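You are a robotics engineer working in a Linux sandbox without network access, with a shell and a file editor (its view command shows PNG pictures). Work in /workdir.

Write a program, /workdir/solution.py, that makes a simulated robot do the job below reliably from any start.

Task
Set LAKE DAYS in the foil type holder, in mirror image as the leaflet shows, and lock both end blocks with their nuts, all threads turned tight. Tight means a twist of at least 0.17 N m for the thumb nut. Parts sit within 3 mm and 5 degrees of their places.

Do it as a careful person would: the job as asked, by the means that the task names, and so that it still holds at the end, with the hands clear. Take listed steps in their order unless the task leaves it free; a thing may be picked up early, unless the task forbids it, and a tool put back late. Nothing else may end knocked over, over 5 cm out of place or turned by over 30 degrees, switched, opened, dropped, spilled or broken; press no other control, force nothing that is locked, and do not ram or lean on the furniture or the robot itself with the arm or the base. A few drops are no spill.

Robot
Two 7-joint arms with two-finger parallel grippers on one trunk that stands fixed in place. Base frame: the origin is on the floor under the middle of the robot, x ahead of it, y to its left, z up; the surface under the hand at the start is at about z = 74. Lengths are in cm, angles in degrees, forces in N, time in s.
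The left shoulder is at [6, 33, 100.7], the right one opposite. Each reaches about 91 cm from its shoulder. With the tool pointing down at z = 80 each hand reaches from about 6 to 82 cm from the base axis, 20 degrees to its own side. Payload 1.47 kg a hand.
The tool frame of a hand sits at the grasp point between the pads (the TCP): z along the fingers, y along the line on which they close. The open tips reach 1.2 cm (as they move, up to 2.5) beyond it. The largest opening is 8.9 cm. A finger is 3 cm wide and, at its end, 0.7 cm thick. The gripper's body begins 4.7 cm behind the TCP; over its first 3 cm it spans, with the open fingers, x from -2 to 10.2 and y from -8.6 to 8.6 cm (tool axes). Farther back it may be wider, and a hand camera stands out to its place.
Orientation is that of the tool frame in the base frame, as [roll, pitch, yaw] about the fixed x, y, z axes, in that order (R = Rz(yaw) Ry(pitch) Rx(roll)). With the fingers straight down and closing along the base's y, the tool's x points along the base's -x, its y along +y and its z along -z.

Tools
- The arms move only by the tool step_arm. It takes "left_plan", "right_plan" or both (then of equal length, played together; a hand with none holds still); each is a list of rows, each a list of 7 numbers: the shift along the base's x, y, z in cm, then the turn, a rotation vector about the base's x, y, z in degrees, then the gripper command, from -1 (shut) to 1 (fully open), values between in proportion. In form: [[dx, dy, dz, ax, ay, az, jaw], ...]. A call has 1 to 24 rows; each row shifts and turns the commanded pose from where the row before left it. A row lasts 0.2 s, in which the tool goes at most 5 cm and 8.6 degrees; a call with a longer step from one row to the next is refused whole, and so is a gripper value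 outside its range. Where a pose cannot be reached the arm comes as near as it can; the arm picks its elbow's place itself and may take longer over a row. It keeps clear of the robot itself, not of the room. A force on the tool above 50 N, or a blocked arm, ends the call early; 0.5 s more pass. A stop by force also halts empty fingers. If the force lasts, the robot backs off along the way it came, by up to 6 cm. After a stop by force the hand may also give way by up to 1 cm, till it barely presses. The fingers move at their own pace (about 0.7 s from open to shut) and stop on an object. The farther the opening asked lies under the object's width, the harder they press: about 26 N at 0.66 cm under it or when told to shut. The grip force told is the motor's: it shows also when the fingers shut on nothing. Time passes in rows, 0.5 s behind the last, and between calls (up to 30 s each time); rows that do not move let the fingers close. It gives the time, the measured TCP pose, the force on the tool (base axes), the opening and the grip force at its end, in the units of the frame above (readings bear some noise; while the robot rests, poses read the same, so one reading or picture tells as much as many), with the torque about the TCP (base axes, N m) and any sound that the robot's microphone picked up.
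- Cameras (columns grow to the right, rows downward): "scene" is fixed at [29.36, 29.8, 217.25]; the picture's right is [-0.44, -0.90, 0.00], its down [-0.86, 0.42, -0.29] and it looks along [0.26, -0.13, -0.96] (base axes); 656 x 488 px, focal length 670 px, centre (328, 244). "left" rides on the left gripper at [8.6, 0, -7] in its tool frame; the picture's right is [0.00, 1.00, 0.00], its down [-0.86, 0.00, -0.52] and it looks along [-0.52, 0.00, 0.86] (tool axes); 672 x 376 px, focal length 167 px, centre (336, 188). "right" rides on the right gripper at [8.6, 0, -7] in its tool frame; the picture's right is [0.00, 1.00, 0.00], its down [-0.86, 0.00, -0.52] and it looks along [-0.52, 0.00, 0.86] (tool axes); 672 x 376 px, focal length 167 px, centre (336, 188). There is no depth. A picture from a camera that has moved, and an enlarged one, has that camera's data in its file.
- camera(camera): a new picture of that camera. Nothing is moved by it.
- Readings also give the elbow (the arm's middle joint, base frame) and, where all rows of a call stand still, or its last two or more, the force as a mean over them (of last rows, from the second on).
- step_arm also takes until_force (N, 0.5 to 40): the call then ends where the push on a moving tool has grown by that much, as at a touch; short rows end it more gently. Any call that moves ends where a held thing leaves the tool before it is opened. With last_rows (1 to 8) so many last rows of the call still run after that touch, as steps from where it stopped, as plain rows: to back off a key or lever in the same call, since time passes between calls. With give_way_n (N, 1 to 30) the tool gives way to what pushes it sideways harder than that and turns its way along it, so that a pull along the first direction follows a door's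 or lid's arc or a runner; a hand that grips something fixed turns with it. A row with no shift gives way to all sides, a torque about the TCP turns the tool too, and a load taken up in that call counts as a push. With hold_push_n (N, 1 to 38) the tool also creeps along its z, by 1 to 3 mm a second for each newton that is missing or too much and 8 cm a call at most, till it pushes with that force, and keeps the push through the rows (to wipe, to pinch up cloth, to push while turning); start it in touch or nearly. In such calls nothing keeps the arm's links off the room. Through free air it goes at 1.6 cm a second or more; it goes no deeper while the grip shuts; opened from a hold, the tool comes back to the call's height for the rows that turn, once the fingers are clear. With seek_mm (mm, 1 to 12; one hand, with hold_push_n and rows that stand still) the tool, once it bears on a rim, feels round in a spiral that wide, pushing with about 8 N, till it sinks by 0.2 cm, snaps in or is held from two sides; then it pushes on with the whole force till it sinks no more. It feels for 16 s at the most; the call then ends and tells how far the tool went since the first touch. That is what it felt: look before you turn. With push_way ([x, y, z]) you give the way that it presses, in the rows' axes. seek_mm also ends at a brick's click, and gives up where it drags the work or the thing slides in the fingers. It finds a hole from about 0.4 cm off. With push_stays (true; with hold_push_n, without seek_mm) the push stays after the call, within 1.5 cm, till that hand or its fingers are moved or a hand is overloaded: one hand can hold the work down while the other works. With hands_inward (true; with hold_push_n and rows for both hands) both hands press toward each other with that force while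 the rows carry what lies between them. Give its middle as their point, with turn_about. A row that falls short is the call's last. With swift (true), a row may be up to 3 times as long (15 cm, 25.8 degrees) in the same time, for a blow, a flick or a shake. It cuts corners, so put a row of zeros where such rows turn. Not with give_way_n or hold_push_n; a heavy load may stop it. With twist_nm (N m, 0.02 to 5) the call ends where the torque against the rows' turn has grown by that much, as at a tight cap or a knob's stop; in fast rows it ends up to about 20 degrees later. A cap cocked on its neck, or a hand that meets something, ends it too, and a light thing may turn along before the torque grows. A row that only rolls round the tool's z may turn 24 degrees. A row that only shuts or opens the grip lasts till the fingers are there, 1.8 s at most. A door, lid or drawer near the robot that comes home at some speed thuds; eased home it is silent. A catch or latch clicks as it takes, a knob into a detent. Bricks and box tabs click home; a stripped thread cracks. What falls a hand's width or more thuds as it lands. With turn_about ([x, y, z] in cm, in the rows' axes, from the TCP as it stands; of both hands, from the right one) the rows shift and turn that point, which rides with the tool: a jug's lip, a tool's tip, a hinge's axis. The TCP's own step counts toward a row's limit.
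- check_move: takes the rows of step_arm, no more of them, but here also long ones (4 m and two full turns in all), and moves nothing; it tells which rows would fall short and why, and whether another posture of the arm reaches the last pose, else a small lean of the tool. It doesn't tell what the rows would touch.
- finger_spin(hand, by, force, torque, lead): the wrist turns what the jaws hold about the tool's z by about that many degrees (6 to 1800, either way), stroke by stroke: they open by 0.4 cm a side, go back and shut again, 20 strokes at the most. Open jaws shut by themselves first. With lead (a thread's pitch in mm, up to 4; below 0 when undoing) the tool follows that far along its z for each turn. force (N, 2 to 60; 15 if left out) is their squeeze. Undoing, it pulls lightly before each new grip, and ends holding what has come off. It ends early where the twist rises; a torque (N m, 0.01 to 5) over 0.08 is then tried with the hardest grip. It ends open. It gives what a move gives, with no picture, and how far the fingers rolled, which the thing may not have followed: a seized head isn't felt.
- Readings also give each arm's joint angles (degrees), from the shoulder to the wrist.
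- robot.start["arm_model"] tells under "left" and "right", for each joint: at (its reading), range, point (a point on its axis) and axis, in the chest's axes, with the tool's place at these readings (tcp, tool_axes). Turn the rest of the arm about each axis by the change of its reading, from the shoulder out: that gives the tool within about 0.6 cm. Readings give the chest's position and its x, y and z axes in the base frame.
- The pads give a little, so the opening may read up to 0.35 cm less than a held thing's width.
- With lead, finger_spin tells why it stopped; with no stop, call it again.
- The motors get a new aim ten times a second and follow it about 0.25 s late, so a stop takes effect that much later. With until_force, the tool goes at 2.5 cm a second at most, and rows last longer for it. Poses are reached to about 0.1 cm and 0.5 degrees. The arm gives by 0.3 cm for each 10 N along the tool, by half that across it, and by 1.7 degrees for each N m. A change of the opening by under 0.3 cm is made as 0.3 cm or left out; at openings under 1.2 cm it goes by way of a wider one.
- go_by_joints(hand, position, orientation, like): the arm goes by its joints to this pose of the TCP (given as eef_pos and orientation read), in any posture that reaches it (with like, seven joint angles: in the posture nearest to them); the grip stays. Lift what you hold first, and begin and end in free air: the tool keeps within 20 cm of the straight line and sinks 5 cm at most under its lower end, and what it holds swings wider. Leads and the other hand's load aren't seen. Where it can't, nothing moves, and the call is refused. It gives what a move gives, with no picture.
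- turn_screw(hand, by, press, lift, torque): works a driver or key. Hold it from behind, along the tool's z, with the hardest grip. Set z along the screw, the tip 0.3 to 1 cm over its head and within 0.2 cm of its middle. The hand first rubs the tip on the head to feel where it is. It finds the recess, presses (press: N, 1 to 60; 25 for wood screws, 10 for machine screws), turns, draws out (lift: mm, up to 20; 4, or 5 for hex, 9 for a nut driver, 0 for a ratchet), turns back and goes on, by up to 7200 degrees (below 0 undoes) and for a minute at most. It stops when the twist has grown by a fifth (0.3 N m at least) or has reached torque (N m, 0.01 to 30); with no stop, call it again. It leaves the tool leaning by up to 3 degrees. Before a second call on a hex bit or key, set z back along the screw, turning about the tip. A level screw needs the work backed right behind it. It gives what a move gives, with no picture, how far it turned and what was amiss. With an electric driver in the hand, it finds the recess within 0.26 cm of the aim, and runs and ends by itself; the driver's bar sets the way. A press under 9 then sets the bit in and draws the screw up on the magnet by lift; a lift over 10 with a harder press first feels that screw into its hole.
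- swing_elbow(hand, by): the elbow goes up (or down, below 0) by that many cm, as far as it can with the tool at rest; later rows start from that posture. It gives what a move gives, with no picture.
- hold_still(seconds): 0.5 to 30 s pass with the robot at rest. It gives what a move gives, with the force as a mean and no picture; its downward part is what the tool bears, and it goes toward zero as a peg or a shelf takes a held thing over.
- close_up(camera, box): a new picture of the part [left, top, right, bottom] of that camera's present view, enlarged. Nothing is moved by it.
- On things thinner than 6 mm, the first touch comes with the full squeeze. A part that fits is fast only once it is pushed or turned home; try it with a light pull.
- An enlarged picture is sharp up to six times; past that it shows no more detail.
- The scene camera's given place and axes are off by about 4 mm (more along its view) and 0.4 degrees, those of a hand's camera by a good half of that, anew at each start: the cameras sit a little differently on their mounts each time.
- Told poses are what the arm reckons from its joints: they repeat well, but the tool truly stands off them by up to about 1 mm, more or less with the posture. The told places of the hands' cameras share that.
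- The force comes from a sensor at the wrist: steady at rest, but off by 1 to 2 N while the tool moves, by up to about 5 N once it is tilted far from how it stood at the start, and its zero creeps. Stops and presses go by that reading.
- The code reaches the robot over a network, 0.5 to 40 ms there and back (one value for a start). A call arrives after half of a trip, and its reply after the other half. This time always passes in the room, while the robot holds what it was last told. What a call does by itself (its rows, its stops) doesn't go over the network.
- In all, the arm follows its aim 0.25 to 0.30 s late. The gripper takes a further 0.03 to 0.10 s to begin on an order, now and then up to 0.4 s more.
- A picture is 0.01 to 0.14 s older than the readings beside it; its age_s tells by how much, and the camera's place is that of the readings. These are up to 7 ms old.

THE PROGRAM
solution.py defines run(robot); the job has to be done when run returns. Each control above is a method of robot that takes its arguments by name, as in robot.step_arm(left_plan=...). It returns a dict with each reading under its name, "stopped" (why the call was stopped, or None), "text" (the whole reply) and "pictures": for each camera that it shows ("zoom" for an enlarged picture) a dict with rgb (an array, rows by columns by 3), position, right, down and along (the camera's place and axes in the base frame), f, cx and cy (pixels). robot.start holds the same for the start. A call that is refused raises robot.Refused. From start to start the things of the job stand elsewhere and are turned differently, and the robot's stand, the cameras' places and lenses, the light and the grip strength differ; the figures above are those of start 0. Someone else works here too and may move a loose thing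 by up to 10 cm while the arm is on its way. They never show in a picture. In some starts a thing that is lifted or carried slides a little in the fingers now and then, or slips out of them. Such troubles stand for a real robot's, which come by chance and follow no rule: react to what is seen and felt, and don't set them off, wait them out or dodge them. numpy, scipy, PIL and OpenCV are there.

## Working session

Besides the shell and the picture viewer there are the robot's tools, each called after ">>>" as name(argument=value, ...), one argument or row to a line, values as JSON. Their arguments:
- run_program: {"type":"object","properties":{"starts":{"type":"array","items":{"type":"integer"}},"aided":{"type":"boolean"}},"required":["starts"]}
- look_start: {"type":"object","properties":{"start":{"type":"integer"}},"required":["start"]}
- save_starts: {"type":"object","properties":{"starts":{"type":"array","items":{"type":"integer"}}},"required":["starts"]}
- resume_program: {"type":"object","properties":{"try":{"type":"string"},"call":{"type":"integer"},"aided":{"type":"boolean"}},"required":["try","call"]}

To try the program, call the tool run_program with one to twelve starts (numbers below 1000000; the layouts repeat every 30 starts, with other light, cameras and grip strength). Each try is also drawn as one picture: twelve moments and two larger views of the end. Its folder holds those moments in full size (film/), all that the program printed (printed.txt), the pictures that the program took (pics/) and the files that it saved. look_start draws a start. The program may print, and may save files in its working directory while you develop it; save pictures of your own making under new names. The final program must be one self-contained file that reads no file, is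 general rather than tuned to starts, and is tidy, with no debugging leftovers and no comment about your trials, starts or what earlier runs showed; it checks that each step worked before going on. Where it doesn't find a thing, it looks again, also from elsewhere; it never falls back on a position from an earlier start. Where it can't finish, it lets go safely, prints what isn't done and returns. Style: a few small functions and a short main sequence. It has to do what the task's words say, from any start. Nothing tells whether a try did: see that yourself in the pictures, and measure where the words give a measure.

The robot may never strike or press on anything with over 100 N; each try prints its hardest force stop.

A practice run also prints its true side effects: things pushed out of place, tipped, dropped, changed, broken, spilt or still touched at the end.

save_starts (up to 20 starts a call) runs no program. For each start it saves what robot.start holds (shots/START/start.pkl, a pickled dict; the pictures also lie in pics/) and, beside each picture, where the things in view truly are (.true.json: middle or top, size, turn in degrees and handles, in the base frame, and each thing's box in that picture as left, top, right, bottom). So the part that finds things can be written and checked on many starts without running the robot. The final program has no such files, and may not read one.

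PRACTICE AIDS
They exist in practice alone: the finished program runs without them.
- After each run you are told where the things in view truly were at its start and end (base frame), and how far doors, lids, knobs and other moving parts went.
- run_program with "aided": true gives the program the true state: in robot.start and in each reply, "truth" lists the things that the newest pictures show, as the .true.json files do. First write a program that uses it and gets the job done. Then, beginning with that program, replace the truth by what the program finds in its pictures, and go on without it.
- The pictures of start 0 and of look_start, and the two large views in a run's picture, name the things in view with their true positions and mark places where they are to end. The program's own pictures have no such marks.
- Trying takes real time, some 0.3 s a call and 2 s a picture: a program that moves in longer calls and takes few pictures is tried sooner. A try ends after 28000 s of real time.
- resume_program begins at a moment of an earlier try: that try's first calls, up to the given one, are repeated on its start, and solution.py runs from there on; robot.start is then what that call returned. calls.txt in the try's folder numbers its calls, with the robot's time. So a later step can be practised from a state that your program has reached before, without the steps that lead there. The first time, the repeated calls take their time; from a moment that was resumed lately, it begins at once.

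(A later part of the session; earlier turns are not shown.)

```bash
cd /workdir && cat src/c_cam.py src/d_holder.py src/e_blobs.py
```

```text
# ---------------------------------------------------------------- pictures

CAMERA_MOUNT = frame(np.array([[0, 1, 0], [-0.8559, 0, -0.5172], [-0.5172, 0, 0.8559]]).T, (8.57, 0, -7.1))
HAND_F, HAND_SIZE = 167.1, np.array([672, 376])
EDGE_NOISE = 0.06


def hidden_by_box(box, eye, points):
    rays = points - eye
    a, b = ((corner - eye) / np.where(abs(rays) < 1e-6, 1e-6, rays) for corner in box)
    enter, leave = np.minimum(a, b).max(-1), np.maximum(a, b).min(-1)
    return (enter < leave) & (enter > 0) & (enter < 0.99)


def hidden_by_hand(points, gap):
    """Which of these points, given in the tool's frame, the hand hides from its own camera."""
    fingers, rest = gripper_boxes(gap)
    return np.any([hidden_by_box(box, CAMERA_MOUNT[:3, 3], points) for box in np.vstack([fingers, rest[:5]])], axis=0)


def hand_pixels(points):
    """Where points in the tool's frame show in the hand camera's whole picture."""
    local = (points - CAMERA_MOUNT[:3, 3]) @ CAMERA_MOUNT[:3, :3]
    return HAND_F * local[..., :2] / np.maximum(local[..., 2:], 1e-3) + HAND_SIZE / 2


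class View:
    """A picture with its camera's pose and, for a hand's camera, the hand's pose and opening."""

    def __init__(self, picture, mount_error=None, gap=None):
        told = frame(np.array([picture['right'], picture['down'], picture['along']]).T, picture['position'])
        self.tool = None if mount_error is None else told @ inv(CAMERA_MOUNT)
        self.camera = told if mount_error is None else told @ mount_error
        self.gap = gap
        self.blockers = []
        self.f, self.centre = picture['f'], np.array([picture['cx'], picture['cy']]) - 0.5
        self.image = cv2.GaussianBlur(picture['rgb'].astype(np.float32), (0, 0), 0.7)
        self.size = np.array(self.image.shape[1::-1])

    @property
    def eye(self):
        return self.camera[:3, 3]

    def project(self, points):
        local = (points - self.eye) @ self.camera[:3, :3]
        return self.f * local[..., :2] / np.maximum(local[..., 2:], 1e-3) + self.centre

    def pixel_size(self, point):
        return dot(point - self.eye, self.camera[:3, 2]) / self.f

    def frames(self, points):
        pixels = self.project(points)
        return ((pixels > 1) & (pixels < self.size - 2)).all(-1)

    def shows(self, points):
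        shown = self.frames(points)
        if self.gap is not None:
            shown[shown] = ~hidden_by_hand((points[shown] - self.tool[:3, 3]) @ self.tool[:3, :3], self.gap)
        for piece in self.blockers:
            to_piece = inv(piece.pose)
            box = corners(SIZES[piece.kind])[[0, -1]]
            shown[shown] = ~hidden_by_box(box, apply(to_piece, self.eye[None]), apply(to_piece, points[shown]))
        return shown

    def behind(self, pieces):
        """This view, with what these pieces hide left out."""
        view = copy(self)
        view.blockers = list(pieces)
        return view

    def sample(self, pixels, image=None):
        """The picture's values at these pixel places."""
        image = self.image if image is None else image
        flat = pixels.reshape(-1, 2)
        padded = np.zeros((len(flat) // 1024 + 1, 1024, 2), np.float32)
        padded.reshape(-1, 2)[:len(flat)] = np.clip(flat, -1, 4000)
        values = cv2.remap(image, padded, None, cv2.INTER_LINEAR, borderMode=cv2.BORDER_REPLICATE)
        return values.reshape((-1,) + image.shape[2:])[:len(flat)].reshape(pixels.shape[:-1] + image.shape[2:])


def take_tile(arm, middle, zoom):
    """An enlarged picture of the hand camera's view round this pixel."""
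    half = HAND_SIZE / zoom / 2
    middle = np.clip(middle, half, HAND_SIZE - half)
    box = [int(round(v)) for v in (*(middle - half), *(middle + half))]
    return View(arm.robot.close_up(camera=arm.side, box=box)['pictures']['zoom'], arm.mount_error, arm.gap)


def take_view(arm, points):
    """An enlarged picture, from where the hand is, that takes in these points."""
    pixels = hand_pixels(apply(inv(arm.pose), points))
    low, high = pixels.min(0), pixels.max(0)
    return take_tile(arm, (low + high) / 2, float(np.clip((HAND_SIZE / (high - low + 10)).min(), 1.5, 6)))


class Outline:
    """Points on a thing's edges, in its own frame.

    Each has the edge's direction, the normals of two faces of which one must be in sight, the normal
    of a face that must be in sight anyway, and the way in which the picture gets brighter, if known.
    """

    def __init__(self, edges, spacing=0.15):
        rows = []
        for start, end, faces, needed, brighter in edges:
            count = max(1, int(round(np.linalg.norm(end - start) / spacing)))
            rows += [(start + (k + 0.5) / count * (end - start), unit(end - start), faces, needed, brighter)
                     for k in range(count)]
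        self.points, self.along, self.faces, self.needed, self.brighter = (np.array(column, float) for column in zip(*rows))
        self.signed = self.brighter.any(1)


def edge(start, end, faces=(UP, UP), needed=(0, 0, 0), brighter=(0, 0, 0)):
    return tuple(np.asarray(part, float) for part in (start, end, faces, needed, brighter))


def placed(edges, pose):
    turned = pose[:3, :3].T
    return [edge(*apply(pose, np.array([start, end])), *(way @ turned for way in ways)) for start, end, *ways in edges]


def edge_probes(view, outline, pose):
    """The outline's points that the view shows: their indices, pixels and normals in the picture."""
    points = apply(pose, outline.points)
    sight = unit(view.eye - points) @ pose[:3, :3]
    facing = (dot(outline.faces, sight[:, None]).max(1) > 0.1) & (dot(outline.needed, sight) >= 0.25 * outline.needed.any(1))
    index = np.flatnonzero(facing)[view.shows(points[facing])]
    pixels = view.project(points[index])
    along, brighter = (view.project(points[index] + 0.01 * way[index] @ pose[:3, :3].T) - pixels
                       for way in (outline.along, outline.brighter))
    normals = unit(along[:, ::-1] * (1, -1))
    return index, pixels, normals * np.where(dot(normals, brighter) < 0, -1, 1)[:, None]


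def edge_field(view, blur):
    """Per pixel: the way the picture brightens, and the doubled angle of its colour edge; both saturate."""
    logs = np.log(view.image + 25)
    gx, gy = (cv2.Sobel(logs, cv2.CV_32F, *order, scale=0.25) for order in ((1, 0), (0, 1)))
    light = np.dstack([gx[..., :2].mean(-1), gy[..., :2].mean(-1)])
    colour = np.dstack([(gx * gx - gy * gy).sum(-1), 2 * (gx * gy).sum(-1)])
    return cv2.GaussianBlur(np.dstack([light / (np.linalg.norm(light, axis=-1, keepdims=True) + 0.2),
                                       colour / ((gx * gx + gy * gy).sum(-1, keepdims=True) + 0.012)]), (0, 0), blur)


def search_edges(views, outlines, starts, offsets, blur):
    """Try each start shifted by each offset against the views' edges. Returns each start's best pose, best first."""
    scores, counts = np.zeros((len(starts), len(offsets))), np.zeros(len(starts))
    for view, outline in zip(views, outlines):
        edges = edge_field(view, max(blur / abs(view.pixel_size(apply(starts[0], outline.points).mean(0))), 0.5))
        for k, start in enumerate(starts):
            index, _, normals = edge_probes(view, outline, start)
            nx, ny = normals.T
            signed = outline.signed[index, None]
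            weights = np.c_[normals * signed, np.c_[nx * nx - ny * ny, 2 * nx * ny] * ~signed].astype(np.float32)
            values = view.sample(view.project(apply(start, outline.points[index]) + offsets[:, None]), edges)
            scores[k] += values.reshape(len(offsets), -1) @ weights.ravel()
            counts[k] += len(index)
    order = np.argsort(-scores.max(1) / np.maximum(counts, 0.7 * counts.max() + 1))
    return moved(np.asarray(starts)[order], offsets[scores.argmax(1)[order]])


def find_edges(view, outline, pose, radius):
    """Search across each shown edge point for the edge in the picture.

    Returns the indices, the places found, the normals and how clear each edge is, from 0 to 1.
    """
    index, pixels, normals = edge_probes(view, outline, pose)
    if not len(index):
        return index, pixels, normals, np.zeros(0)
    reach = np.maximum(radius / view.pixel_size(apply(pose, outline.points[index])), 1.5)
    offsets = steps(min(reach.max(), 40) + 2, 0.5)
    sideways = normals[:, None, None, ::-1] * (1, -1) * np.array([-1.5, 0, 1.5])[:, None]
    strips = pixels[:, None, None] + offsets[:, None, None] * normals[:, None, None] + sideways
    profile = view.sample(strips).mean(2)
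    slope, offsets = profile[:, 4:] - profile[:, :-4], offsets[2:-2]
    signed = outline.signed[index, None]
    contrast = np.where(signed, slope[..., :2].mean(-1), np.linalg.norm(slope, axis=-1) / 1.7).clip(0)
    before, peak, after = contrast[:, :-2], contrast[:, 1:-1], contrast[:, 2:]
    clear = peak / (peak + np.where(signed, 0.2, 0.06) * (profile[:, 3:-3].mean(-1) + 25))
    nearness = offsets[1:-1] / reach[:, None]
    merit = clear * (peak >= before) * (peak > after) * np.exp(-nearness ** 2) * (abs(nearness) <= 1)
    best = (np.arange(len(index)), merit.argmax(1))
    between = 0.25 * (before - after)[best] / np.minimum((before - 2 * peak + after)[best], -1e-6)
    found = offsets[1:-1][best[1]] + between.clip(-0.25, 0.25)
    return index, pixels + found[:, None] * normals, normals, np.where(merit[best] > 0, clear[best], 0)


def track(views, outlines, pose, freedom, radii=(0.3, 0.2, 0.12, 0.07), axes=np.eye(4)):
    """Fit each view's outline to its edges, starting from this pose.

    freedom gives how far the pose may be off: three shifts and three turns along the given axes, 0 where fixed.
    """
    freedom = np.asarray(freedom, float)
    free = freedom > 0
    pivot = frame(axes[:3, :3], pose[:3, 3])

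    def posed(values):
        change = np.zeros(6)
        change[free] = values * freedom[free]
        return pivot @ frame(origin=change[:3]) @ spin(change[3:]) @ inv(pivot) @ pose

    def misses(values, matches):
        parts = []
        for view, outline, (index, pixels, normals, _) in zip(views, outlines, matches):
            points = apply(posed(values), outline.points[index])
            parts.append(dot(view.project(points) - pixels, normals) * view.pixel_size(points))
        return np.concatenate(parts)

    values = np.zeros(free.sum())
    for radius in radii:
        matches = [find_edges(view, outline, posed(values), radius) for view, outline in zip(views, outlines)]
        clear = np.concatenate([match[3] for match in matches]) ** 2
        miss = misses(values, matches)
        slopes = np.array([misses(values + 0.01 * way, matches) - miss for way in np.eye(len(values))]).T / 0.01
        step = np.zeros(len(values))
        for width in radius * np.array([1, 0.6, 0.4, 0.3, 0.3]):
            weight = clear / (1 + ((miss + slopes @ step) / width) ** 2) / EDGE_NOISE ** 2
            step = -np.linalg.solve(slopes.T * weight @ slopes + np.eye(len(values)), slopes.T * weight @ miss + values)
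        values = values + step
    return posed(values)


def support(views, outlines, pose, radius=0.06):
    """How clearly the views show their outlines at this pose, from 0 to 1."""
    clear = np.concatenate([find_edges(view, outline, pose, radius)[3] for view, outline in zip(views, outlines)])
    return clear.sum() / max(len(clear), 20)


def finger_outline(is_open):
    """The silhouette of the fingers' ends, in the frame of their camera's nominal place."""
    outer, tip = (5.135, 1.25) if is_open else (0.6, 2.46)
    lines = [((1.6, outer, tip - 0.6), (1.6, outer, tip - 1.6), (0, 1, 0))]
    lines += 3 * [((1.49, outer - 0.05, tip - 0.19), (1.49, outer - 0.35, tip - 0.19), (0, 0, 1))]
    if is_open:
        lines.append(((0.5, 4.51, tip - 0.07), (-0.5, 4.51, tip - 0.07), (0, -1, 0)))
    edges = [edge(start, end, (-UP, -UP), brighter=outward)
             for side in (1, -1) for start, end, outward in np.array(lines) * (1, side, 1)]
    return Outline(placed(edges, inv(CAMERA_MOUNT)), spacing=0.05)


def fit_mount(views):
    """How a hand's camera sits off its nominal place, from a view of the open and one of the shut fingers."""
    outlines = [finger_outline(True), finger_outline(False)]
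    for view in views:
        view.camera, view.gap = np.eye(4), None
    rough = search_edges(views, outlines, [np.eye(4)], grid(*[steps(0.9, 0.1)] * 3), 0.05)[0]
    pose = track(views, outlines, rough, (0.3, 0.3, 0.3, 0.25, 0.25, 0.4), (0.15, 0.1, 0.06))
    return inv(pose), support(views, outlines, pose)


# ---------------------------------------------------------------- finding the holder

def blueness(colours):
    return (colours[..., 2] - colours[..., 0]) / (colours[..., 2] + colours[..., 0] + 20)


def inside(box, local, margin=0.0):
    x0, x1, y0, y1, _ = box
    x, y = local[..., 0], local[..., 1]
    return (x > x0 - margin) & (x < x1 + margin) & (y > y0 - margin) & (y < y1 + margin)


def locate_holder(views):
    """A first pose of the holder, from the pattern that it and the trays leave on the blue mat, and how well that fits."""
    cell = 0.5
    xs, ys = np.arange(0, 130, cell), steps(100, cell)
    points = grid(xs, ys, [NOMINAL_TABLE_Z + 2.0]).reshape(len(xs), len(ys), 3)
    votes = np.zeros(points.shape[:2], np.float32)
    for view in views:
        shown = view.shows(points) & (unit(view.eye - points)[..., 2] > 0.45)
        votes += shown * np.clip((blueness(view.sample(view.project(points))) - 0.05) / 0.1, -1, 1)
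    votes = votes.clip(-1, 1)
    offsets = grid(steps(30, cell), steps(50, cell), [0]).reshape(len(steps(30, cell)), -1, 3)
    best = (-1.0, None)
    for yaw in steps(30, 2.0) - 90:
        local = offsets @ turn('z', yaw)[:3, :3]
        gaps = inside(TRAYS[0], local) | inside(TRAYS[1], local) | inside(HOLDER[0], local) | ~inside(MAT, local)
        pattern = np.where(gaps, -1, 1) * inside((-47, 47, -17, 13, 0), local)
        fit = cv2.matchTemplate(votes, pattern.astype(np.float32), cv2.TM_CCORR) / abs(pattern).sum()
        i, j = np.unravel_index(fit.argmax(), fit.shape)
        place = points[i, j] - offsets[0, 0]
        best = max(best, (fit[i, j], shift(*place[:2], NOMINAL_TABLE_Z - TABLE_Z) @ turn('z', yaw)), key=lambda b: b[0])
    return best[::-1]


def plate_edges():
    loop = np.array([(1, 1, 1), (-1, 1, 1), (-1, -1, 1), (1, -1, 1)]) * PLATE_CORNER
    return [edge(start, end, brighter=-unit((start + end) * (1, 1, 0))) for start, end in zip(loop, np.roll(loop, -1, 0))]


def fit_holder(views, rough):
    """The holder's pose from the plate's edges in several views, and how clearly they show."""
    outlines = [Outline(plate_edges(), spacing=0.25)] * len(views)
    starts = rough @ turn('z', steps(2, 1.0))
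    pose = search_edges(views, outlines, starts, grid(steps(1.5, 0.15), steps(1.5, 0.15), steps(0.9, 0.3)), 0.12)[0]
    pose = track(views, outlines, pose, (0.3, 0.3, 0.3, 0, 0, 1.0))
    return pose, support(views, outlines, pose, 0.1)


# ---------------------------------------------------------------- looking

def tool_turns(leans, headings):
    """Orientations of the tool: each lean toward eight sides, at each heading."""
    tips = [np.zeros(3)] + [lean * turn('z', side)[:3, 0] for lean in leans if lean for side in range(0, 360, 45)]
    return (spin(tips)[:, None] @ turn('z', headings) @ TOOL_DOWN).reshape(-1, 4, 4)


def toward(azimuth, elevation):
    return (turn('z', azimuth) @ turn('y', -np.asarray(elevation)))[..., :3, 0]


def look_at(arm, bench, points, direction=UP, leeway=12.0):
    """Bring the camera to about this direction from the points and take a picture of them. Returns None if it can't."""
    middle = points.mean(0)
    ways = (tipped_to(direction) @ tool_turns((leeway / 2, leeway), [0]) @ TOOL_DOWN)[:, :3, 2]
    ways = ways[ways[:, 2] > 0.4]
    eyes = middle + (np.array([1.0, 1.3])[:, None, None] * np.maximum(17.0, 15.0 / ways[:, 2:]) * ways).reshape(-1, 3)
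    poses = shift(*eyes.T)[:, None] @ tool_turns((15, 30), steps(165, 15)) @ shift(*-CAMERA_MOUNT[:3, 3])
    poses = poses[np.isfinite(arm.strain(poses, spare=0.5))]
    around = apply(inv(poses), points)
    pixels = hand_pixels(around)
    poses = poses[((pixels > (110, 4)) & (pixels < (562, 280))).all((1, 2)) & ~hidden_by_hand(around, FULL_GAP).any(1)]
    sight = apply(poses, CAMERA_MOUNT[None, :3, 3])[:, 0] - middle
    off = np.degrees(np.arccos(np.clip(unit(sight) @ direction, -1, 1)))
    effort = np.maximum(abs(arm.posture(poses)[3] - arm.roll) / 8, distance(arm.aim, poses) / 4.2)
    poses = poses[np.argsort(effort + 6 * off / leeway + lean(poses) / 6 + np.linalg.norm(sight, axis=-1))[:600]]
    hand = np.vstack([finger_points(FULL_GAP, FULL_GAP), hand_points(FULL_GAP)])
    poses = poses[bench.clearance(apply(poses, hand), bench.relief(margin=1.0)) > 3.2]
    for _ in range(2):
        for pose in poses[np.isfinite(arm.strain(poses, spare=0.5))][:1]:
            if arm.travel(bench, pose, FULL_GAP):
                return take_view(arm, points)
    return None


def calibrate(arm, bench):
    """Find how the hand's camera is mounted, from the fingers' silhouettes against the bare table."""
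    side = 1 if arm.side == 'right' else -1
    for x, y in ((30, -17), (45, -15), (20, -20)):
        arm.travel(bench, frame(TOOL_DOWN[:3, :3], bench.world((side * x, y, 7.0))), FULL_GAP)
        views = [take_tile(arm, (336, 225), 3.2)]
        arm.set_gap(0)
        views.append(take_tile(arm, (336, 215), 5))
        mount_error, clear = fit_mount(views)
        if clear > 0.5:
            arm.mount_error = mount_error
            return
    raise Trouble(f'the {arm.side} camera does not show its fingers')


def survey(arm, bench):
    """Pictures from above of this arm's half of the bench."""
    side = 1 if arm.side == 'right' else -1
    views = []
    for x, y in ((36, -19), (18, -8), (36, 3), (18, 13), (36, 22)):
        poses = shift(*bench.world((side * x, y, 0))) @ turn('y', -np.arange(0, 50, 5)) @ TOOL_DOWN
        poses = poses @ shift(*(-26 * UP - CAMERA_MOUNT[:3, 3]))
        for pose in poses[np.isfinite(arm.strain(poses))][:1]:
            arm.travel(bench, pose, FULL_GAP)
            views += [take_tile(arm, (column, 109), 2) for column in (168, 504)]
    return views


def park(arm, bench):
    """Take the hand up and aside, out of the other arm's way, and give the arm an easy posture."""
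    if arm.parked:
        return
    side = np.sign(arm.shoulder[1])
    place = arm.shoulder + (28, 17 * side, 0)
    arrived = arm.travel(bench, frame(TOOL_DOWN[:3, :3], place))
    if not arrived:
        arm.go(moved(arm.aim, max(place[2] - arm.aim[2, 3], 0) * UP), 4.0)
    if not arrived or abs(arm.joints[[0, 2]]).max() > 45:
        with suppress(arm.robot.Refused):
            arm.call('go_by_joints', position=place.tolist(), orientation=[180, 0, 0], like=[0, -30, 0, 137, 0, 72, 0])
    arm.parked = True


def call_up(arm, arms, bench):
    """Make room for this arm to work."""
    for other in arms:
        if other is not arm:
            park(other, bench)
    return arm


def nearest_arm(arms, bench, point):
    return call_up(min(arms, key=lambda arm: np.linalg.norm(arm.shoulder - point)), arms, bench)


# ---------------------------------------------------------------- finding loose things

def unlike_its_line(tint, axis):
    """How far each cell's tint is from recurring three times, 3 to 8 cm away along this axis."""
    pad = [(0, 0)] * 3
    pad[axis] = (40, 40)
    padded, cells = np.pad(tint, pad, constant_values=np.nan), np.arange(tint.shape[axis]) + 40
    apart = [np.linalg.norm(padded.take(cells + side * step, axis) - tint, axis=-1)
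             for side in (1, -1) for step in range(15, 41, 5)]
    return np.sort(apart, axis=0)[2]


def strangeness(view, points):
    """How unlike the plain bench and its straight edges each of a grid of points looks; nan where it isn't seen."""
    result = np.full(points.shape[:2], np.nan, np.float32)
    shown = view.frames(points) & (unit(view.eye - points)[..., 2] > 0.62)
    if shown.any():
        part = np.ix_(shown.any(1), shown.any(0))
        plain = cv2.morphologyEx(view.sample(view.project(points[part])), cv2.MORPH_OPEN, np.ones((3, 3), np.uint8))
        red, green, blue = np.moveaxis(np.log(plain + 12), -1, 0)
        tint = np.dstack([1.5 * (red - green), blue - green, 0.3 * green])
        tint[~shown[part]] = np.nan
        unlike = np.fmin(unlike_its_line(tint, 0), unlike_its_line(tint, 1))
        result[part] = np.clip((unlike - 0.07) / 0.1, 0, 1)
    return result


def find_blobs(views, bench):
    """The middles of the things that stand out in all the views that show their place, clearest first."""
    cell = 0.2
    xs, ys = steps(TABLE[1] - 1, cell), np.arange(TABLE[2] + 1, 30, cell)
    local = grid(xs, ys, [0]).reshape(len(xs), len(ys), 3)
    points = bench.world(local)
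    points[..., 2] = np.minimum(bench.height(points), bench.holder[2, 3]) + 0.8
    maps = np.array([strangeness(view, points) for view in views])
    seen = np.isfinite(maps).sum(0)
    hull = np.exp(np.nansum(np.log(maps + 0.4), 0) / np.maximum(seen, 1)) - 0.4
    leaflet = (-LEAFLET_HALF_WIDTH - 1, LEAFLET_HALF_WIDTH + 1, LEAFLET_FOOT - 1.5, 50, 0)
    hull[(seen == 0) | inside(leaflet, local) | inside(HOLDER[-1], local, 0.5)] = 0
    hull = hull.astype(np.float32)
    smooth = cv2.GaussianBlur(hull, (0, 0), 0.6 / cell)
    blobs = []
    while smooth.max() > 0.3:
        peak = np.unravel_index(smooth.argmax(), smooth.shape)
        apart = np.linalg.norm(local - local[peak], axis=-1)
        weights = hull * (apart < 1.9)
        middle = np.tensordot(weights, points, 2) / weights.sum()
        blobs.append((np.r_[middle[:2], bench.height(middle) + 1.1], smooth[peak]))
        smooth[apart < 2.4] = 0
    return blobs
```

```bash
cd /workdir && cat src/f_shapes.py src/g_stock.py
```

```text
# ---------------------------------------------------------------- telling the pieces apart

LOOSE = (0.4, 0.4, 0.4, 12, 12, 12)


def glyph_loops(letter):
    return [np.array([point.split(',') for point in loop.split()], float) / 100 for loop in GLYPHS[letter].split('|')]


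def glyph_edges(letter):
    edges = []
    for number, loop in enumerate(glyph_loops(letter)):
        way = np.sign(cv2.contourArea(loop.astype(np.float32), oriented=True)) * (-1 if number else 1)
        for start, end in zip(loop, np.roll(loop, -1, 0)):
            inward = way * np.cross(UP, unit(np.r_[end - start, 0]))
            edges.append(edge(np.r_[start, GLYPH_TOP], np.r_[end, GLYPH_TOP], (UP, UP), UP, inward))
            edges.append(edge(np.r_[start, TYPE_FACE], np.r_[end, TYPE_FACE], (-inward, -inward), UP, inward))
    return edges


def box_edges(low, high):
    edges = []
    for (i, j, k), a, b in product(((0, 1, 2), (1, 2, 0), (2, 0, 1)), (-1, 1), (-1, 1)):
        ends = np.array([low, high], float)
        ends[:, j], ends[:, k] = (low, high)[a > 0][j], (low, high)[b > 0][k]
        edges.append(edge(*ends, (a * np.eye(3)[j], b * np.eye(3)[k])))
    return edges


def ring(count):
    """The sides of a polygon round the unit circle: their starts, ends and outward normals."""
    points = toward(np.linspace(0, 360, count + 1), 0)
    return zip(points, points[1:], unit(points[:-1] + points[1:]))


def hole_edges(middle, face, radius):
    """The rim of a countersunk hole and the dark bore under it."""
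    return [edge(centre + size * a, centre + size * b, (face, face), face, out * is_dark) for a, b, out in ring(16)
            for centre, size, is_dark in ((middle, radius, False), (middle - 0.09 * face, radius - 0.115, True))]


def knurl_edges():
    return [edge(1.2 * out - 0.5 * UP, 1.2 * out + 0.5 * UP, (out, out), out) for _, _, out in ring(16)]


def body_edges(kind):
    half = np.array(SIZES[kind]) / 2
    edges = [] if kind == 'nut' else box_edges(-half, np.r_[half[:2], TYPE_FACE] if kind in GLYPHS else half)
    for face in (UP, -UP):
        if kind == 'block':
            edges += hole_edges(half * face + (HOLE_X, 0, 0), face, 0.47)
        if kind == 'nut':
            edges += [edge(half * face + 1.2 * a, half * face + 1.2 * b, (face, out)) for a, b, out in ring(36)]
            edges += hole_edges(half * face, face, 0.41)
    return edges


def piece_edges(kind):
    return body_edges(kind) + (glyph_edges(kind) if kind in GLYPHS else [])


@lru_cache(maxsize=None)
def piece_outline(kind):
    return Outline(piece_edges(kind))


@lru_cache(maxsize=None)
def glyph_picture(letter, blur):
    picture = np.zeros((401, 401), np.uint8)
    cv2.fillPoly(picture, [np.rint(loop * 100 + 200).astype(np.int32) for loop in glyph_loops(letter)], 255)
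    return cv2.GaussianBlur(picture.astype(np.float32) / 255, (0, 0), blur * 100)


def face_pattern(letter, points, blur):
    """The brightness that the type's face has at these points of it, and which of them lie on it."""
    cells = np.clip(np.rint(points * 100).astype(int) + 200, 0, 400)
    on_face = (abs(points[..., :2]) < np.array(SIZES[letter][:2]) / 2 - 0.07).all(-1)
    return glyph_picture(letter, blur)[cells[..., 1], cells[..., 0]], on_face


@lru_cache(maxsize=None)
def glyph_bank():
    """Every letter at every heading, as zero-mean patterns of unit length, with their masks."""
    labels = list(product(GLYPHS, range(0, 360, 12)))
    points = grid(steps(1.35, 0.15), steps(1.35, 0.15), [0])
    patterns, masks = map(np.array, zip(*[face_pattern(letter, points @ turn('z', angle)[:3, :3], 0.1)
                                          for letter, angle in labels]))
    patterns = unit((patterns - (patterns * masks).sum(1, keepdims=True) / masks.sum(1, keepdims=True)) * masks)
    return labels, patterns.T.astype(np.float32), masks.T.astype(np.float32)


def search_glyphs(view, centre):
    """Rough guesses at an upright letter near the centre, best first."""
    labels, patterns, masks = glyph_bank()
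    across, offsets = steps(2.7, 0.075), grid(steps(1.35, 0.15), steps(1.35, 0.15), [0])
    patch = view.sample(view.project(centre + grid(across, across, [GLYPH_TOP])))[:, :2].mean(1)
    patch = cv2.GaussianBlur(patch.reshape(len(across), -1), (0, 0), 1.0)[::2, ::2]
    windows = np.lib.stride_tricks.sliding_window_view(patch - patch.mean(), (19, 19)).reshape(-1, 19 * 19)
    spread = (windows * windows) @ masks - (windows @ masks) ** 2 / masks.sum(0)
    fits = windows @ patterns / np.sqrt(spread.clip(0) + 16 * masks.sum(0))
    return [Piece(labels[k][0], moved(turn('z', labels[k][1]), centre + offsets[fits[:, k].argmax()]), fits[:, k].max())
            for k in np.argsort(-fits.max(0))[:2]]


def glyph_match(views, letter, pose):
    """How well the views that face it show this letter at this pose, as a correlation."""
    points = grid(steps(1.2, 0.05), steps(1.2, 0.05), [GLYPH_TOP])
    total = weights = 0.0
    for view in views:
        sight = unit(view.eye - pose[:3, 3]) @ pose[:3, :3]
        if sight[2] > 0.3:
            pattern, on_face = face_pattern(letter, points, 0.04)
            wall = face_pattern(letter, points - (GLYPH_TOP - TYPE_FACE) * sight / sight[2], 0.04)[0]
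            world = apply(pose, points)
            shown = on_face & view.shows(world)
            if shown.sum() > 0.6 * on_face.sum():
                seen = view.sample(view.project(world[shown]))[:, :2].mean(1)
                models = np.array([np.maximum(pattern, shade * wall)[shown] for shade in (0.2, 0.55, 0.9)])
                fit = (unit(models - models.mean(1, keepdims=True)) @ unit(seen - seen.mean())).max()
                weight = (sight[2] / view.pixel_size(pose[:3, 3])) ** 2
                total, weights = total + weight * fit, weights + weight
    return total / weights if weights else 0.0


def fit_piece(views, kind, pose, freedom=LOOSE, radii=(0.3, 0.2, 0.12, 0.07), axes=np.eye(4)):
    """The piece fitted to the views from this pose on."""
    outlines = [piece_outline(kind)] * len(views)
    pose = track(views, outlines, pose, freedom, radii, axes)
    return Piece(kind, pose, support(views, outlines, pose), glyph_match(views, kind, pose) if kind in GLYPHS else 0.0)


def best_of(pieces):
    return max(pieces, key=lambda piece: piece.clear + piece.match)


def right_way_round(views, piece):
    """The piece or its half turn, whichever fits better, where the two look much alike."""
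    if piece.kind not in ('S', 'block'):
        return piece
    return best_of([piece, fit_piece(views, piece.kind, piece.pose @ turn('z', 180), radii=(0.12, 0.07))])


def find_letter(views, centre):
    """The upright or leaning letter that the views show best near the centre."""
    guesses = [(guess, view) for view in views for guess in search_glyphs(view, centre)]
    pieces = []
    for guess, view in sorted(guesses, key=lambda pair: -pair[0].clear)[:4]:
        outlines = [piece_outline(guess.kind)] * len(views)
        pose = track([view], outlines, guess.pose, LOOSE, (0.25, 0.15, 0.1))
        pose = search_edges(views, outlines, [pose], steps(1.5, 0.1)[:, None] * unit(view.eye - pose[:3, 3]), 0.08)[0]
        pieces.append(right_way_round(views, fit_piece(views, guess.kind, pose)))
        if pieces[-1].match > 0.94:
            break
    return best_of(pieces)


def type_poses(views, body):
    """The poses that a type with this body may have: those that turn its letter to a view, and those that don't."""
    poses = body.pose @ frame(Rotation.create_group('O').as_matrix())
    in_sight = np.max([poses[:, :3, 2] @ unit(view.eye - body.place) for view in views], 0) > 0.4
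    return poses[in_sight], poses[~in_sight]


def read_letter(views, body):
    """The letter that the views show best on any face of this body."""
    starts, _ = type_poses(views, body)
    pieces = []
    for letter in GLYPHS:
        outlines = [Outline(glyph_edges(letter), spacing=0.3)] * len(views)
        poses = search_edges(views, outlines, starts, grid(*[steps(0.24, 0.12)] * 3), 0.06)
        pieces += [fit_piece(views, letter, pose, radii=(0.2, 0.12, 0.07)) for pose in poses[:2]]
    return right_way_round(views, best_of(pieces))


def directions(widest, step):
    """Directions spread evenly round the vertical, up to this angle from it."""
    rings = [toward(np.linspace(0, 360, max(1, int(360 * np.sin(np.radians(angle)) / step)), endpoint=False), 90 - angle)
             for angle in np.arange(0, widest + 1, step)]
    return np.vstack(rings)


def lying_ways(kind, may_lean):
    """The orientations in which a piece may be met, up to its body's symmetry."""
    if kind == 'nut':
        return tipped_to(directions(90, 15))
    faces = np.array([np.eye(4), turn('x', 90)] + ([] if kind == 'block' else [turn('y', 90)]))
    flat = (turn('z', np.arange(0, 360 if kind == 'block' else 180, 15))[:, None] @ faces).reshape(-1, 4, 4)
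    return (tipped_to(directions(40 if may_lean else 0, 20))[:, None] @ flat).reshape(-1, 4, 4)


def find_body(views, bench, centre, kind, may_lean=False):
    """The best fit of this kind's body to the views' edges near the centre."""
    floor = bench.height(centre + grid((-1, 1), (-1, 1), [0]))
    heights = np.arange(floor.min() + 0.6, max(floor.max(), centre[2] - 1.1) + 1.5, 0.25) - centre[2]
    reach = 1.6 if kind == 'block' else 0.8
    outlines = [Outline(body_edges(kind) + (knurl_edges() if kind == 'nut' else []), spacing=0.3)] * len(views)
    starts = search_edges(views, outlines, moved(lying_ways(kind, may_lean), centre),
                          grid(steps(reach, 0.2), steps(reach, 0.2), heights), 0.13)
    outlines = [Outline(body_edges(kind))] * len(views)
    poses = [track(views, outlines, start, LOOSE) for start in starts[:3]]
    return best_of(Piece(kind, pose, support(views, outlines, pose)) for pose in poses)


def lies_flat(piece):
    upright = abs(piece.pose[2, :3])
    return (upright[2] if piece.kind == 'nut' else upright.max()) > np.cos(np.radians(6))


def settled(views, bench, piece):
    """The piece, laid exactly flat and on the surface under it if it nearly is."""
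    if not lies_flat(piece):
        return piece
    axis = abs(piece.pose[2, :3]).argmax()
    up = piece.pose[:3, axis] * np.sign(piece.pose[2, axis])
    pose = frame((inv(tipped_to(up)) @ piece.pose)[:3, :3], piece.place)
    resting = bench.height(piece.place) + SIZES[piece.kind][axis] / 2
    if abs(resting - pose[2, 3]) < 0.3:
        pose[2, 3] = resting
    return fit_piece(views, piece.kind, pose, (0.2, 0.2, 0, 0, 0, 5), (0.15, 0.07))


def guess_letter(views, bench, body, wanted):
    """The wanted type that fits this body with its letter out of sight, if any; else the body."""
    pieces = [fit_piece(views, letter, pose) for letter in wanted if letter in GLYPHS for pose in type_poses(views, body)[1]]
    return settled(views, bench, best_of(pieces)) if pieces and best_of(pieces).clear > 0.6 else body


def recognise(views, bench, centre, wanted):
    """The piece that these close views show near the centre; its kind is 'unknown' if they leave a doubt."""
    letter = find_letter(views, centre)
    if letter.match > 0.86 and letter.clear > 0.6:
        return settled(views, bench, letter)
    plain = [kind for kind in wanted if kind not in GLYPHS]
    bodies = [find_body(views, bench, centre, kind) for kind in (*plain, *'LSKA')]
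    if len(views) == 4 and best_of(bodies).clear < 0.6:
        bodies += [find_body(views, bench, centre, kind, may_lean=True) for kind in (*plain, *'LK') if kind != 'nut']
    body = best_of(bodies)
    if body.clear > 0.6 and body.kind in GLYPHS:
        letter = read_letter(views, body)
        if letter.match > 0.78 and letter.clear > 0.65:
            return settled(views, bench, letter)
    elif body.clear > max(0.6, 0.06 + max(other.clear for other in bodies if other.kind != body.kind)):
        return settled(views, bench, right_way_round(views, body))
    return Piece('unknown', body.pose, body.clear)


# ---------------------------------------------------------------- keeping track of the pieces

def job_steps():
    """The pieces in the leaflet's order, each with its pose in the holder's frame."""
    def end(pose):
        return [('block', pose @ shift(STUD_X - HOLE_X, 0, 0.5)), ('nut', pose @ shift(STUD_X, 0, 1.65))]

    types, right_face = [], 8.87
    for kind in ROW:
        width, _, height = SIZES[kind]
        types.append((kind, shift(right_face - width / 2, 0, height / 2)))
        right_face -= width + 0.02
    return end(np.eye(4)) + types + end(turn('z', 180))


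STEPS = job_steps()
SIDE_VIEWS = toward(np.array([180, 90, 270, 0, 135, 225, 45, 315]), 45)


def missing(bench):
    """The kinds of which the job needs more than are known."""
    return Counter(kind for kind, _ in STEPS) - Counter(piece.kind for piece in bench.others())


def on_plate(bench, piece):
    return inside(HOLDER[0], bench.local(piece.place), 0.5)


def on_stud(bench, piece, goal):
    """Whether the piece is a nut on the stud at the goal's end of the holder."""
    x, y, _ = bench.local(piece.place)
    return piece.kind == 'nut' and np.hypot(x - np.sign(goal[0, 3]) * STUD_X, y) < 0.4


def covers(piece, point):
    beyond = abs(apply(inv(piece.pose), np.r_[point[:2], piece.place[2]][None])[0]) - np.array(SIZES[piece.kind]) / 2
    return piece.kind != 'unknown' and np.linalg.norm(beyond.clip(0)) < 0.6


def inspect(arms, bench, centre):
    """Look at a place from above and from its sides till it is plain what lies there, and note that piece."""
    arm = nearest_arm(arms, bench, centre)
    views, piece = [], None
    for direction in [UP, *SIDE_VIEWS]:
        view = look_at(arm, bench, centre + corners((5.5, 5.5, 3.0)), direction)
        if view is not None:
            views.append(view.behind(other for other in bench.others() if other.kind != 'unknown'))
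        if view is not None and len(views) > 1:
            piece = recognise(views, bench, centre, missing(bench))
            if piece.kind != 'unknown' or piece.clear < 0.4 or len(views) == 6:
                break
    note('  inspect', bench.local(centre), len(views), piece and (piece.kind, round(piece.clear, 2), round(piece.match, 2), np.round(piece.pose[2, :3], 2)))
    if piece is not None and piece.clear > 0.4 and not any(covers(other, piece.place) for other in bench.others()):
        bench.loose.append(guess_letter(views, bench, piece, missing(bench)) if piece.kind == 'unknown' else piece)


def take_stock(arms, bench, views):
    """Make a new list of the loose pieces from pictures of the whole bench, with a closer look where needed."""
    earlier = [piece for piece in bench.loose if piece.kind != 'unknown']
    bench.loose = [piece for piece in earlier if on_plate(bench, piece)]
    doubtful = []
    for centre, strength in find_blobs(views, bench):
        if any(covers(piece, centre) for piece in bench.others()):
            continue
        above = sorted((view for view in views if view.frames(centre + corners((2.5, 2.5, 2))).all()),
                       key=lambda view: -unit(view.eye - centre)[2])[:3]
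        letter = find_letter(above, centre) if len(above) > 1 else None
        same = [piece for piece in earlier if covers(piece, centre)]
        if letter and letter.match > 0.88 and not any(covers(piece, letter.place) for piece in bench.others()):
            bench.loose.append(settled(above, bench, letter))
        elif same and strength > 0.6:
            bench.loose.append(same[0])
        else:
            doubtful.append((centre, 0.0 if any(covers(rest, centre) for rest in bench.block_rests) else strength))
    for centre, strength in sorted(doubtful, key=lambda blob: -blob[1]):
        if (strength > 0.7 or missing(bench)) and not any(covers(piece, centre) for piece in bench.others()):
            inspect(arms, bench, centre)


def survey_bench(arms, bench):
    return [view for arm in arms for view in survey(call_up(arm, arms, bench), bench)]


def get_bearings(robot, arms):
    """Find the holder, learn how the hands' cameras sit and find the loose pieces."""
    pictures = robot.start['pictures']
    rough, _ = locate_holder([View(pictures['scene'])] + [View(pictures[arm.side], np.eye(4), arm.gap) for arm in arms])
    bench = Bench(rough)
    views = []
    for arm in arms:
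        park(arm, bench)
    for arm in arms:
        calibrate(call_up(arm, arms, bench), bench)
        views += survey(arm, bench)
    for _ in range(3):
        bench.holder, clear = fit_holder(views, bench.holder)
        if clear > 0.5:
            take_stock(arms, bench, views)
            bench.block_rests = [copy(piece) for piece in bench.loose if piece.kind == 'block']
            return bench
        bench.holder, _ = locate_holder(views + [View(robot.camera(camera='scene')['pictures']['scene'])])
        views = survey_bench(arms, bench)
    raise Trouble('the holder is not to be seen')


def check_row(arm, bench):
    """Look at the holder from above. Pieces from the first misplaced one on count as loose again."""
    view = look_at(arm, bench, bench.world(corners((29.5, 7.5, 2.6)) + 1.3 * UP), leeway=16)
    if view is None:
        raise Trouble('the holder is out of sight')
    holder = track([view.behind(bench.others())], [Outline(plate_edges(), 0.25)], bench.holder, (0.3, 0.3, 0.3, 0, 0, 0.5))
    drift = holder @ inv(bench.holder)
    row, bench.row = bench.row, []
    is_good = True
    report = []
    for piece, (kind, goal) in zip(row, STEPS):
        others = [Piece(other.kind, drift @ other.pose) for other in row if other is not piece]
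        seen = fit_piece([view.behind(others)], kind, drift @ piece.pose, (0.3, 0.2, 0, 0, 0, 0 if kind == 'nut' else 3))
        seen.pose = inv(drift) @ seen.pose
        is_there = seen.match > 0.8 if kind in GLYPHS else seen.clear > 0.35
        is_locked = kind not in ROW and any(on_stud(bench, other, goal) for other in row + bench.loose)
        is_good = is_good and (is_locked or is_there and distance(seen.pose, bench.holder @ goal) < 0.2)
        report.append(f'{kind}:{(bench.local(seen.place) - goal[:3, 3])[0]:+.2f}({seen.match or seen.clear:.2f})')
        if is_good:
            bench.row.append(seen)
        elif is_there and not is_locked:
            bench.loose.append(seen)
    note('row', *report)
    return is_good
```

```bash
cd /workdir && cat src/h_plan.py src/z_main.py
```

```text
# ---------------------------------------------------------------- choosing grasps

SIDE_PLAY = 0.4
SQUEEZE = 0.7
MOVE_COST = 6.0


def held_width(kind, tool):
    """The opening at which the fingers meet a piece, given the tool's pose in the piece's frame."""
    return float(SIZES[kind][abs(tool[:3, 1]).argmax()])


def pad_share(kind, tool, offsets):
    """The share of the gripped face that lies under the pad, for each lateral offset and depth of the fingertips."""
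    half = np.minimum(np.array(SIZES[kind]) / 2, (0.5, 0.5, 1.0) if kind == 'nut' else 2.0)
    half[abs(tool[:3, 1]).argmax()] = 0
    x, _, z = (grid(*[steps(extent, 0.1) for extent in half]) @ tool[:3, :3]).T
    across, along = abs(x - offsets[:, :1]) - (FINGER_HALF_WIDTH - 0.5), z - (offsets[:, 2:] - 0.5)
    return (np.hypot(across.clip(0), along.clip(0)) < 0.5).mean(1)


@lru_cache(maxsize=None)
def grasps(kind):
    """Tool poses in a piece's frame, by turn and by offset, and how weak the hold of each is."""
    sides = np.concatenate([turn('z', (0, 90, 180, 270)), turn('x', (90, -90))])
    turns = (sides[:, None] @ turn('y', np.arange(0, 360, 7.5)) @ TOOL_DOWN).reshape(-1, 4, 4)
    offsets = grid(steps(1.4, 0.2), [0], np.arange(-0.4, 1.0, 0.15))
    tools = np.array([tool @ shift(*(offsets - tip_reach(held_width(kind, tool)) * UP).T) for tool in turns])
    shares = np.array([pad_share(kind, tool, offsets) for tool in turns])
    on_letter = (kind in GLYPHS) * abs(turns[:, 2:3, 1])
    return tools, np.where(shares > 0.22, 1 / np.maximum(shares, 0.22) + 0.3 * abs(offsets[:, 0]) + 4 * on_letter, np.inf)


def symmetries(kind):
    """The turns that leave a piece as it was."""
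    about_z = {'nut': range(0, 180, 15), 'space': (0, 180)}.get(kind, (0,))
    return (turn('z', about_z)[:, None] @ turn('x', (0,) if kind in GLYPHS else (0, 180))).reshape(-1, 4, 4)


def grasp_costs(arms, bench, piece, poses, steepest):
    """The cost of each grasp, by arm, pose of the piece, turn and offset; infinite where it can't be made."""
    tools, _ = grasps(piece.kind)
    relief = bench.relief(without=piece)
    middles = poses[:, None] @ tools[:, tools.shape[1] // 2 + 4]
    strains = np.array([np.maximum(arm.strain(middles, 1.5), arm.strain(moved(middles, 7 * UP), 0.7)) for arm in arms])
    able = np.isfinite(strains).any(0) & (lean(middles) < steepest) & (abs(middles[..., 2, 1]) < 0.5)
    costs = np.full((len(arms), len(poses)) + tools.shape[:2], np.inf, np.float32)
    for n, k in zip(*np.nonzero(able)):
        width = held_width(piece.kind, tools[k, 0])
        if bench.clearance(apply(middles[n, k], hand_points(width + 2 * SIDE_PLAY)), relief) > 1.3:
            room = bench.clearance(apply(poses[n] @ tools[k], finger_points(width, width + 2 * SIDE_PLAY)), relief)
            cost = (lean(middles[n, k]) / (steepest / 2)) ** 2 + 8 * middles[n, k, 2, 1] ** 2 + 0.15 / room.clip(0.01)
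            costs[:, n, k] = strains[:, n, k, None] + np.where(room > 0.16, cost, np.inf)
    return costs


def free_spots(bench, piece=None):
    """Places on the bare table, between the robot and the mat, with room round them."""
    relief = bench.relief(without=piece, margin=6.0)
    table = bench.holder[2, 3] + TABLE_Z
    spots = []
    for y, x in product((0, -12, 12, -24, 24), (42, 39, 36, 33)):
        spot = np.array([x, y, table])
        if abs(bench.height(spot, relief) - table) < 0.1 and not any(y == other[1] for other in spots):
            spots.append(spot)
    return np.array(spots[:3])


def resting_poses(bench, piece):
    """Poses in which the piece can be let go on the table; a nut or space also settles from a tilt."""
    about_x, about_y = {'nut': ((0,), (22.5, -22.5, 90)), 'block': ((0, 90, -90), ()),
                        'space': ((0, 90), (15, -15, 90))}.get(piece.kind, ((0, 90, -90), (90, -90)))
    faces = spin([(angle, 0, 0) for angle in about_x] + [(0, angle, 0) for angle in about_y])
    faces = moved(faces, (abs(faces[:, 2, :3]) @ SIZES[piece.kind])[:, None] * UP / 2)
    turned = (turn('z', np.arange(0, 360, 30))[:, None] @ faces).reshape(-1, 4, 4)
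    return moved(turned, free_spots(bench, piece).reshape(-1, 1, 3)).reshape(-1, 4, 4)


def plan_move(arms, bench, piece, goal):
    """The next move of a piece on its way to the goal, or just out of the way if that is None.

    Returns the arm, the tool's pose in the piece's frame, the piece's pose before and after, and whether that is the goal.
    """
    tools, weakness = grasps(piece.kind)
    starts = piece.pose @ symmetries(piece.kind)
    picks = grasp_costs(arms, bench, piece, starts, 62)
    ends, puts = np.zeros((0, 4, 4)), picks[:, :0]
    if goal is not None:
        ends = goal @ symmetries(piece.kind)
        puts = grasp_costs(arms, bench, piece, ends, 20)
        puts[:, :, abs(tools[:, 0, 1, 1]) < 0.5] = np.inf
    goals = len(ends)
    if not goals or np.isinf(picks.min(1) + weakness + puts.min(1)).all():
        rests = resting_poses(bench, piece)
        takes = grasp_costs(arms, bench, piece, rests, 62)
        takes += 2 * (abs(rests[:, 2, :3]).max(1) < 0.99)[:, None, None]
        onward = np.full(len(rests), np.inf if goals else 0.0)
        for _ in range(3):
            holding = np.concatenate([puts, takes + onward[:, None, None]], 1).min(1, keepdims=True, initial=np.inf)
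            onward = np.minimum(onward, MOVE_COST + (takes + holding + weakness).min((0, 2, 3)))
        ends, puts = np.concatenate([ends, rests]), np.concatenate([puts, takes + onward[:, None, None]], 1)
    totals = picks.min(1) + weakness + puts.min(1, initial=np.inf)
    if np.isinf(totals).all():
        raise Trouble(f'no grasp is free for {name_of(piece.kind)}')
    a, k, m = np.unravel_index(totals.argmin(), totals.shape)
    end = puts[a, :, k, m].argmin()
    return arms[a], tools[k, m], starts[picks[a, :, k, m].argmin()], ends[end], end < goals


# ---------------------------------------------------------------- the job

def choose(bench, kind):
    """Of the loose pieces of this kind: one that is on the holder already, else the one farthest to the right."""
    pieces = [piece for piece in bench.loose if piece.kind == kind]
    if not pieces:
        raise Trouble(f'{name_of(kind)} is not to be seen')
    return max(pieces, key=lambda piece: (on_plate(bench, piece), bench.local(piece.place)[0]))


def move(arms, bench, piece, goal):
    """Move the piece once: into the holder, or to the table for another grasp. Returns the arm that set it, if any."""
    arm, grasp, piece.pose, end, is_goal = plan_move(arms, bench, piece, None if goal is None else bench.holder @ goal)
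    note('MOVE', piece.kind, arm.side, is_goal, bench.local(piece.place), lean(piece.pose @ grasp), lean(end @ grasp), arm.reading['clock'])
    pick_up(call_up(arm, arms, bench), bench, piece, grasp)
    if is_goal:
        put_in_holder(arm, bench, inv(bench.holder) @ end)
        return arm
    inspect(arms, bench, put_down(arm, bench, end))
    return None


def advance(arms, bench):
    """Do the next thing that the leaflet's next step needs."""
    kind, goal = STEPS[len(bench.row)]
    piece = choose(bench, kind)
    strays = [other for other in bench.loose if other is not piece and other.kind != 'unknown' and on_plate(bench, other)]
    if strays:
        move(arms, bench, min(strays, key=lambda stray: bench.local(stray.place)[0]), None)
        return
    if kind == 'nut':
        if not on_stud(bench, piece, goal):
            on_thread = moved(goal, (NUT_ON_THREAD - goal[2, 3]) * UP)
            if move(arms, bench, piece, on_thread):
                bench.loose.append(Piece(kind, bench.holder @ on_thread))
            return
        arm = tighten(arms, bench, piece, goal)
        bench.loose.remove(piece)
    else:
        arm = move(arms, bench, piece, goal)
    if arm:
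        bench.row.append(Piece(kind, bench.holder @ goal))
        if not check_row(arm, bench):
            raise Trouble('a piece in the holder is out of its place')


def recover(arms, bench):
    """After a mishap, find out anew where everything is."""
    check_row(nearest_arm(arms, bench, bench.holder[:3, 3]), bench)
    take_stock(arms, bench, survey_bench(arms, bench))


def do_job(arms, bench):
    mishaps, is_lost = 0, False
    for _ in range(70):
        if len(bench.row) == len(STEPS) or mishaps > 12:
            return
        try:
            if is_lost:
                recover(arms, bench)
            is_lost = False
            advance(arms, bench)
        except Trouble as trouble:
            print(f'Trying again: {trouble}.')
            mishaps, is_lost = mishaps + 1, True
            for arm in arms:
                if not arm.parked:
                    let_go(arm, bench)


def run(robot):
    arms = [Arm(robot, side) for side in ('left', 'right')]
    try:
        bench = get_bearings(robot, arms)
    except Trouble as trouble:
        print(f'Nothing is done: {trouble}.')
        return
    note('STOCK', [(piece.kind, round(piece.clear, 2)) for piece in bench.loose], missing(bench))
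    do_job(arms, bench)
    for arm in arms:
        park(arm, bench)
    left_over = [name_of(kind) for kind, _ in STEPS[len(bench.row):]]
    print('Not done: ' + ', '.join(left_over) if left_over else 'LAKE DAYS is set and both nuts are tight.')
```

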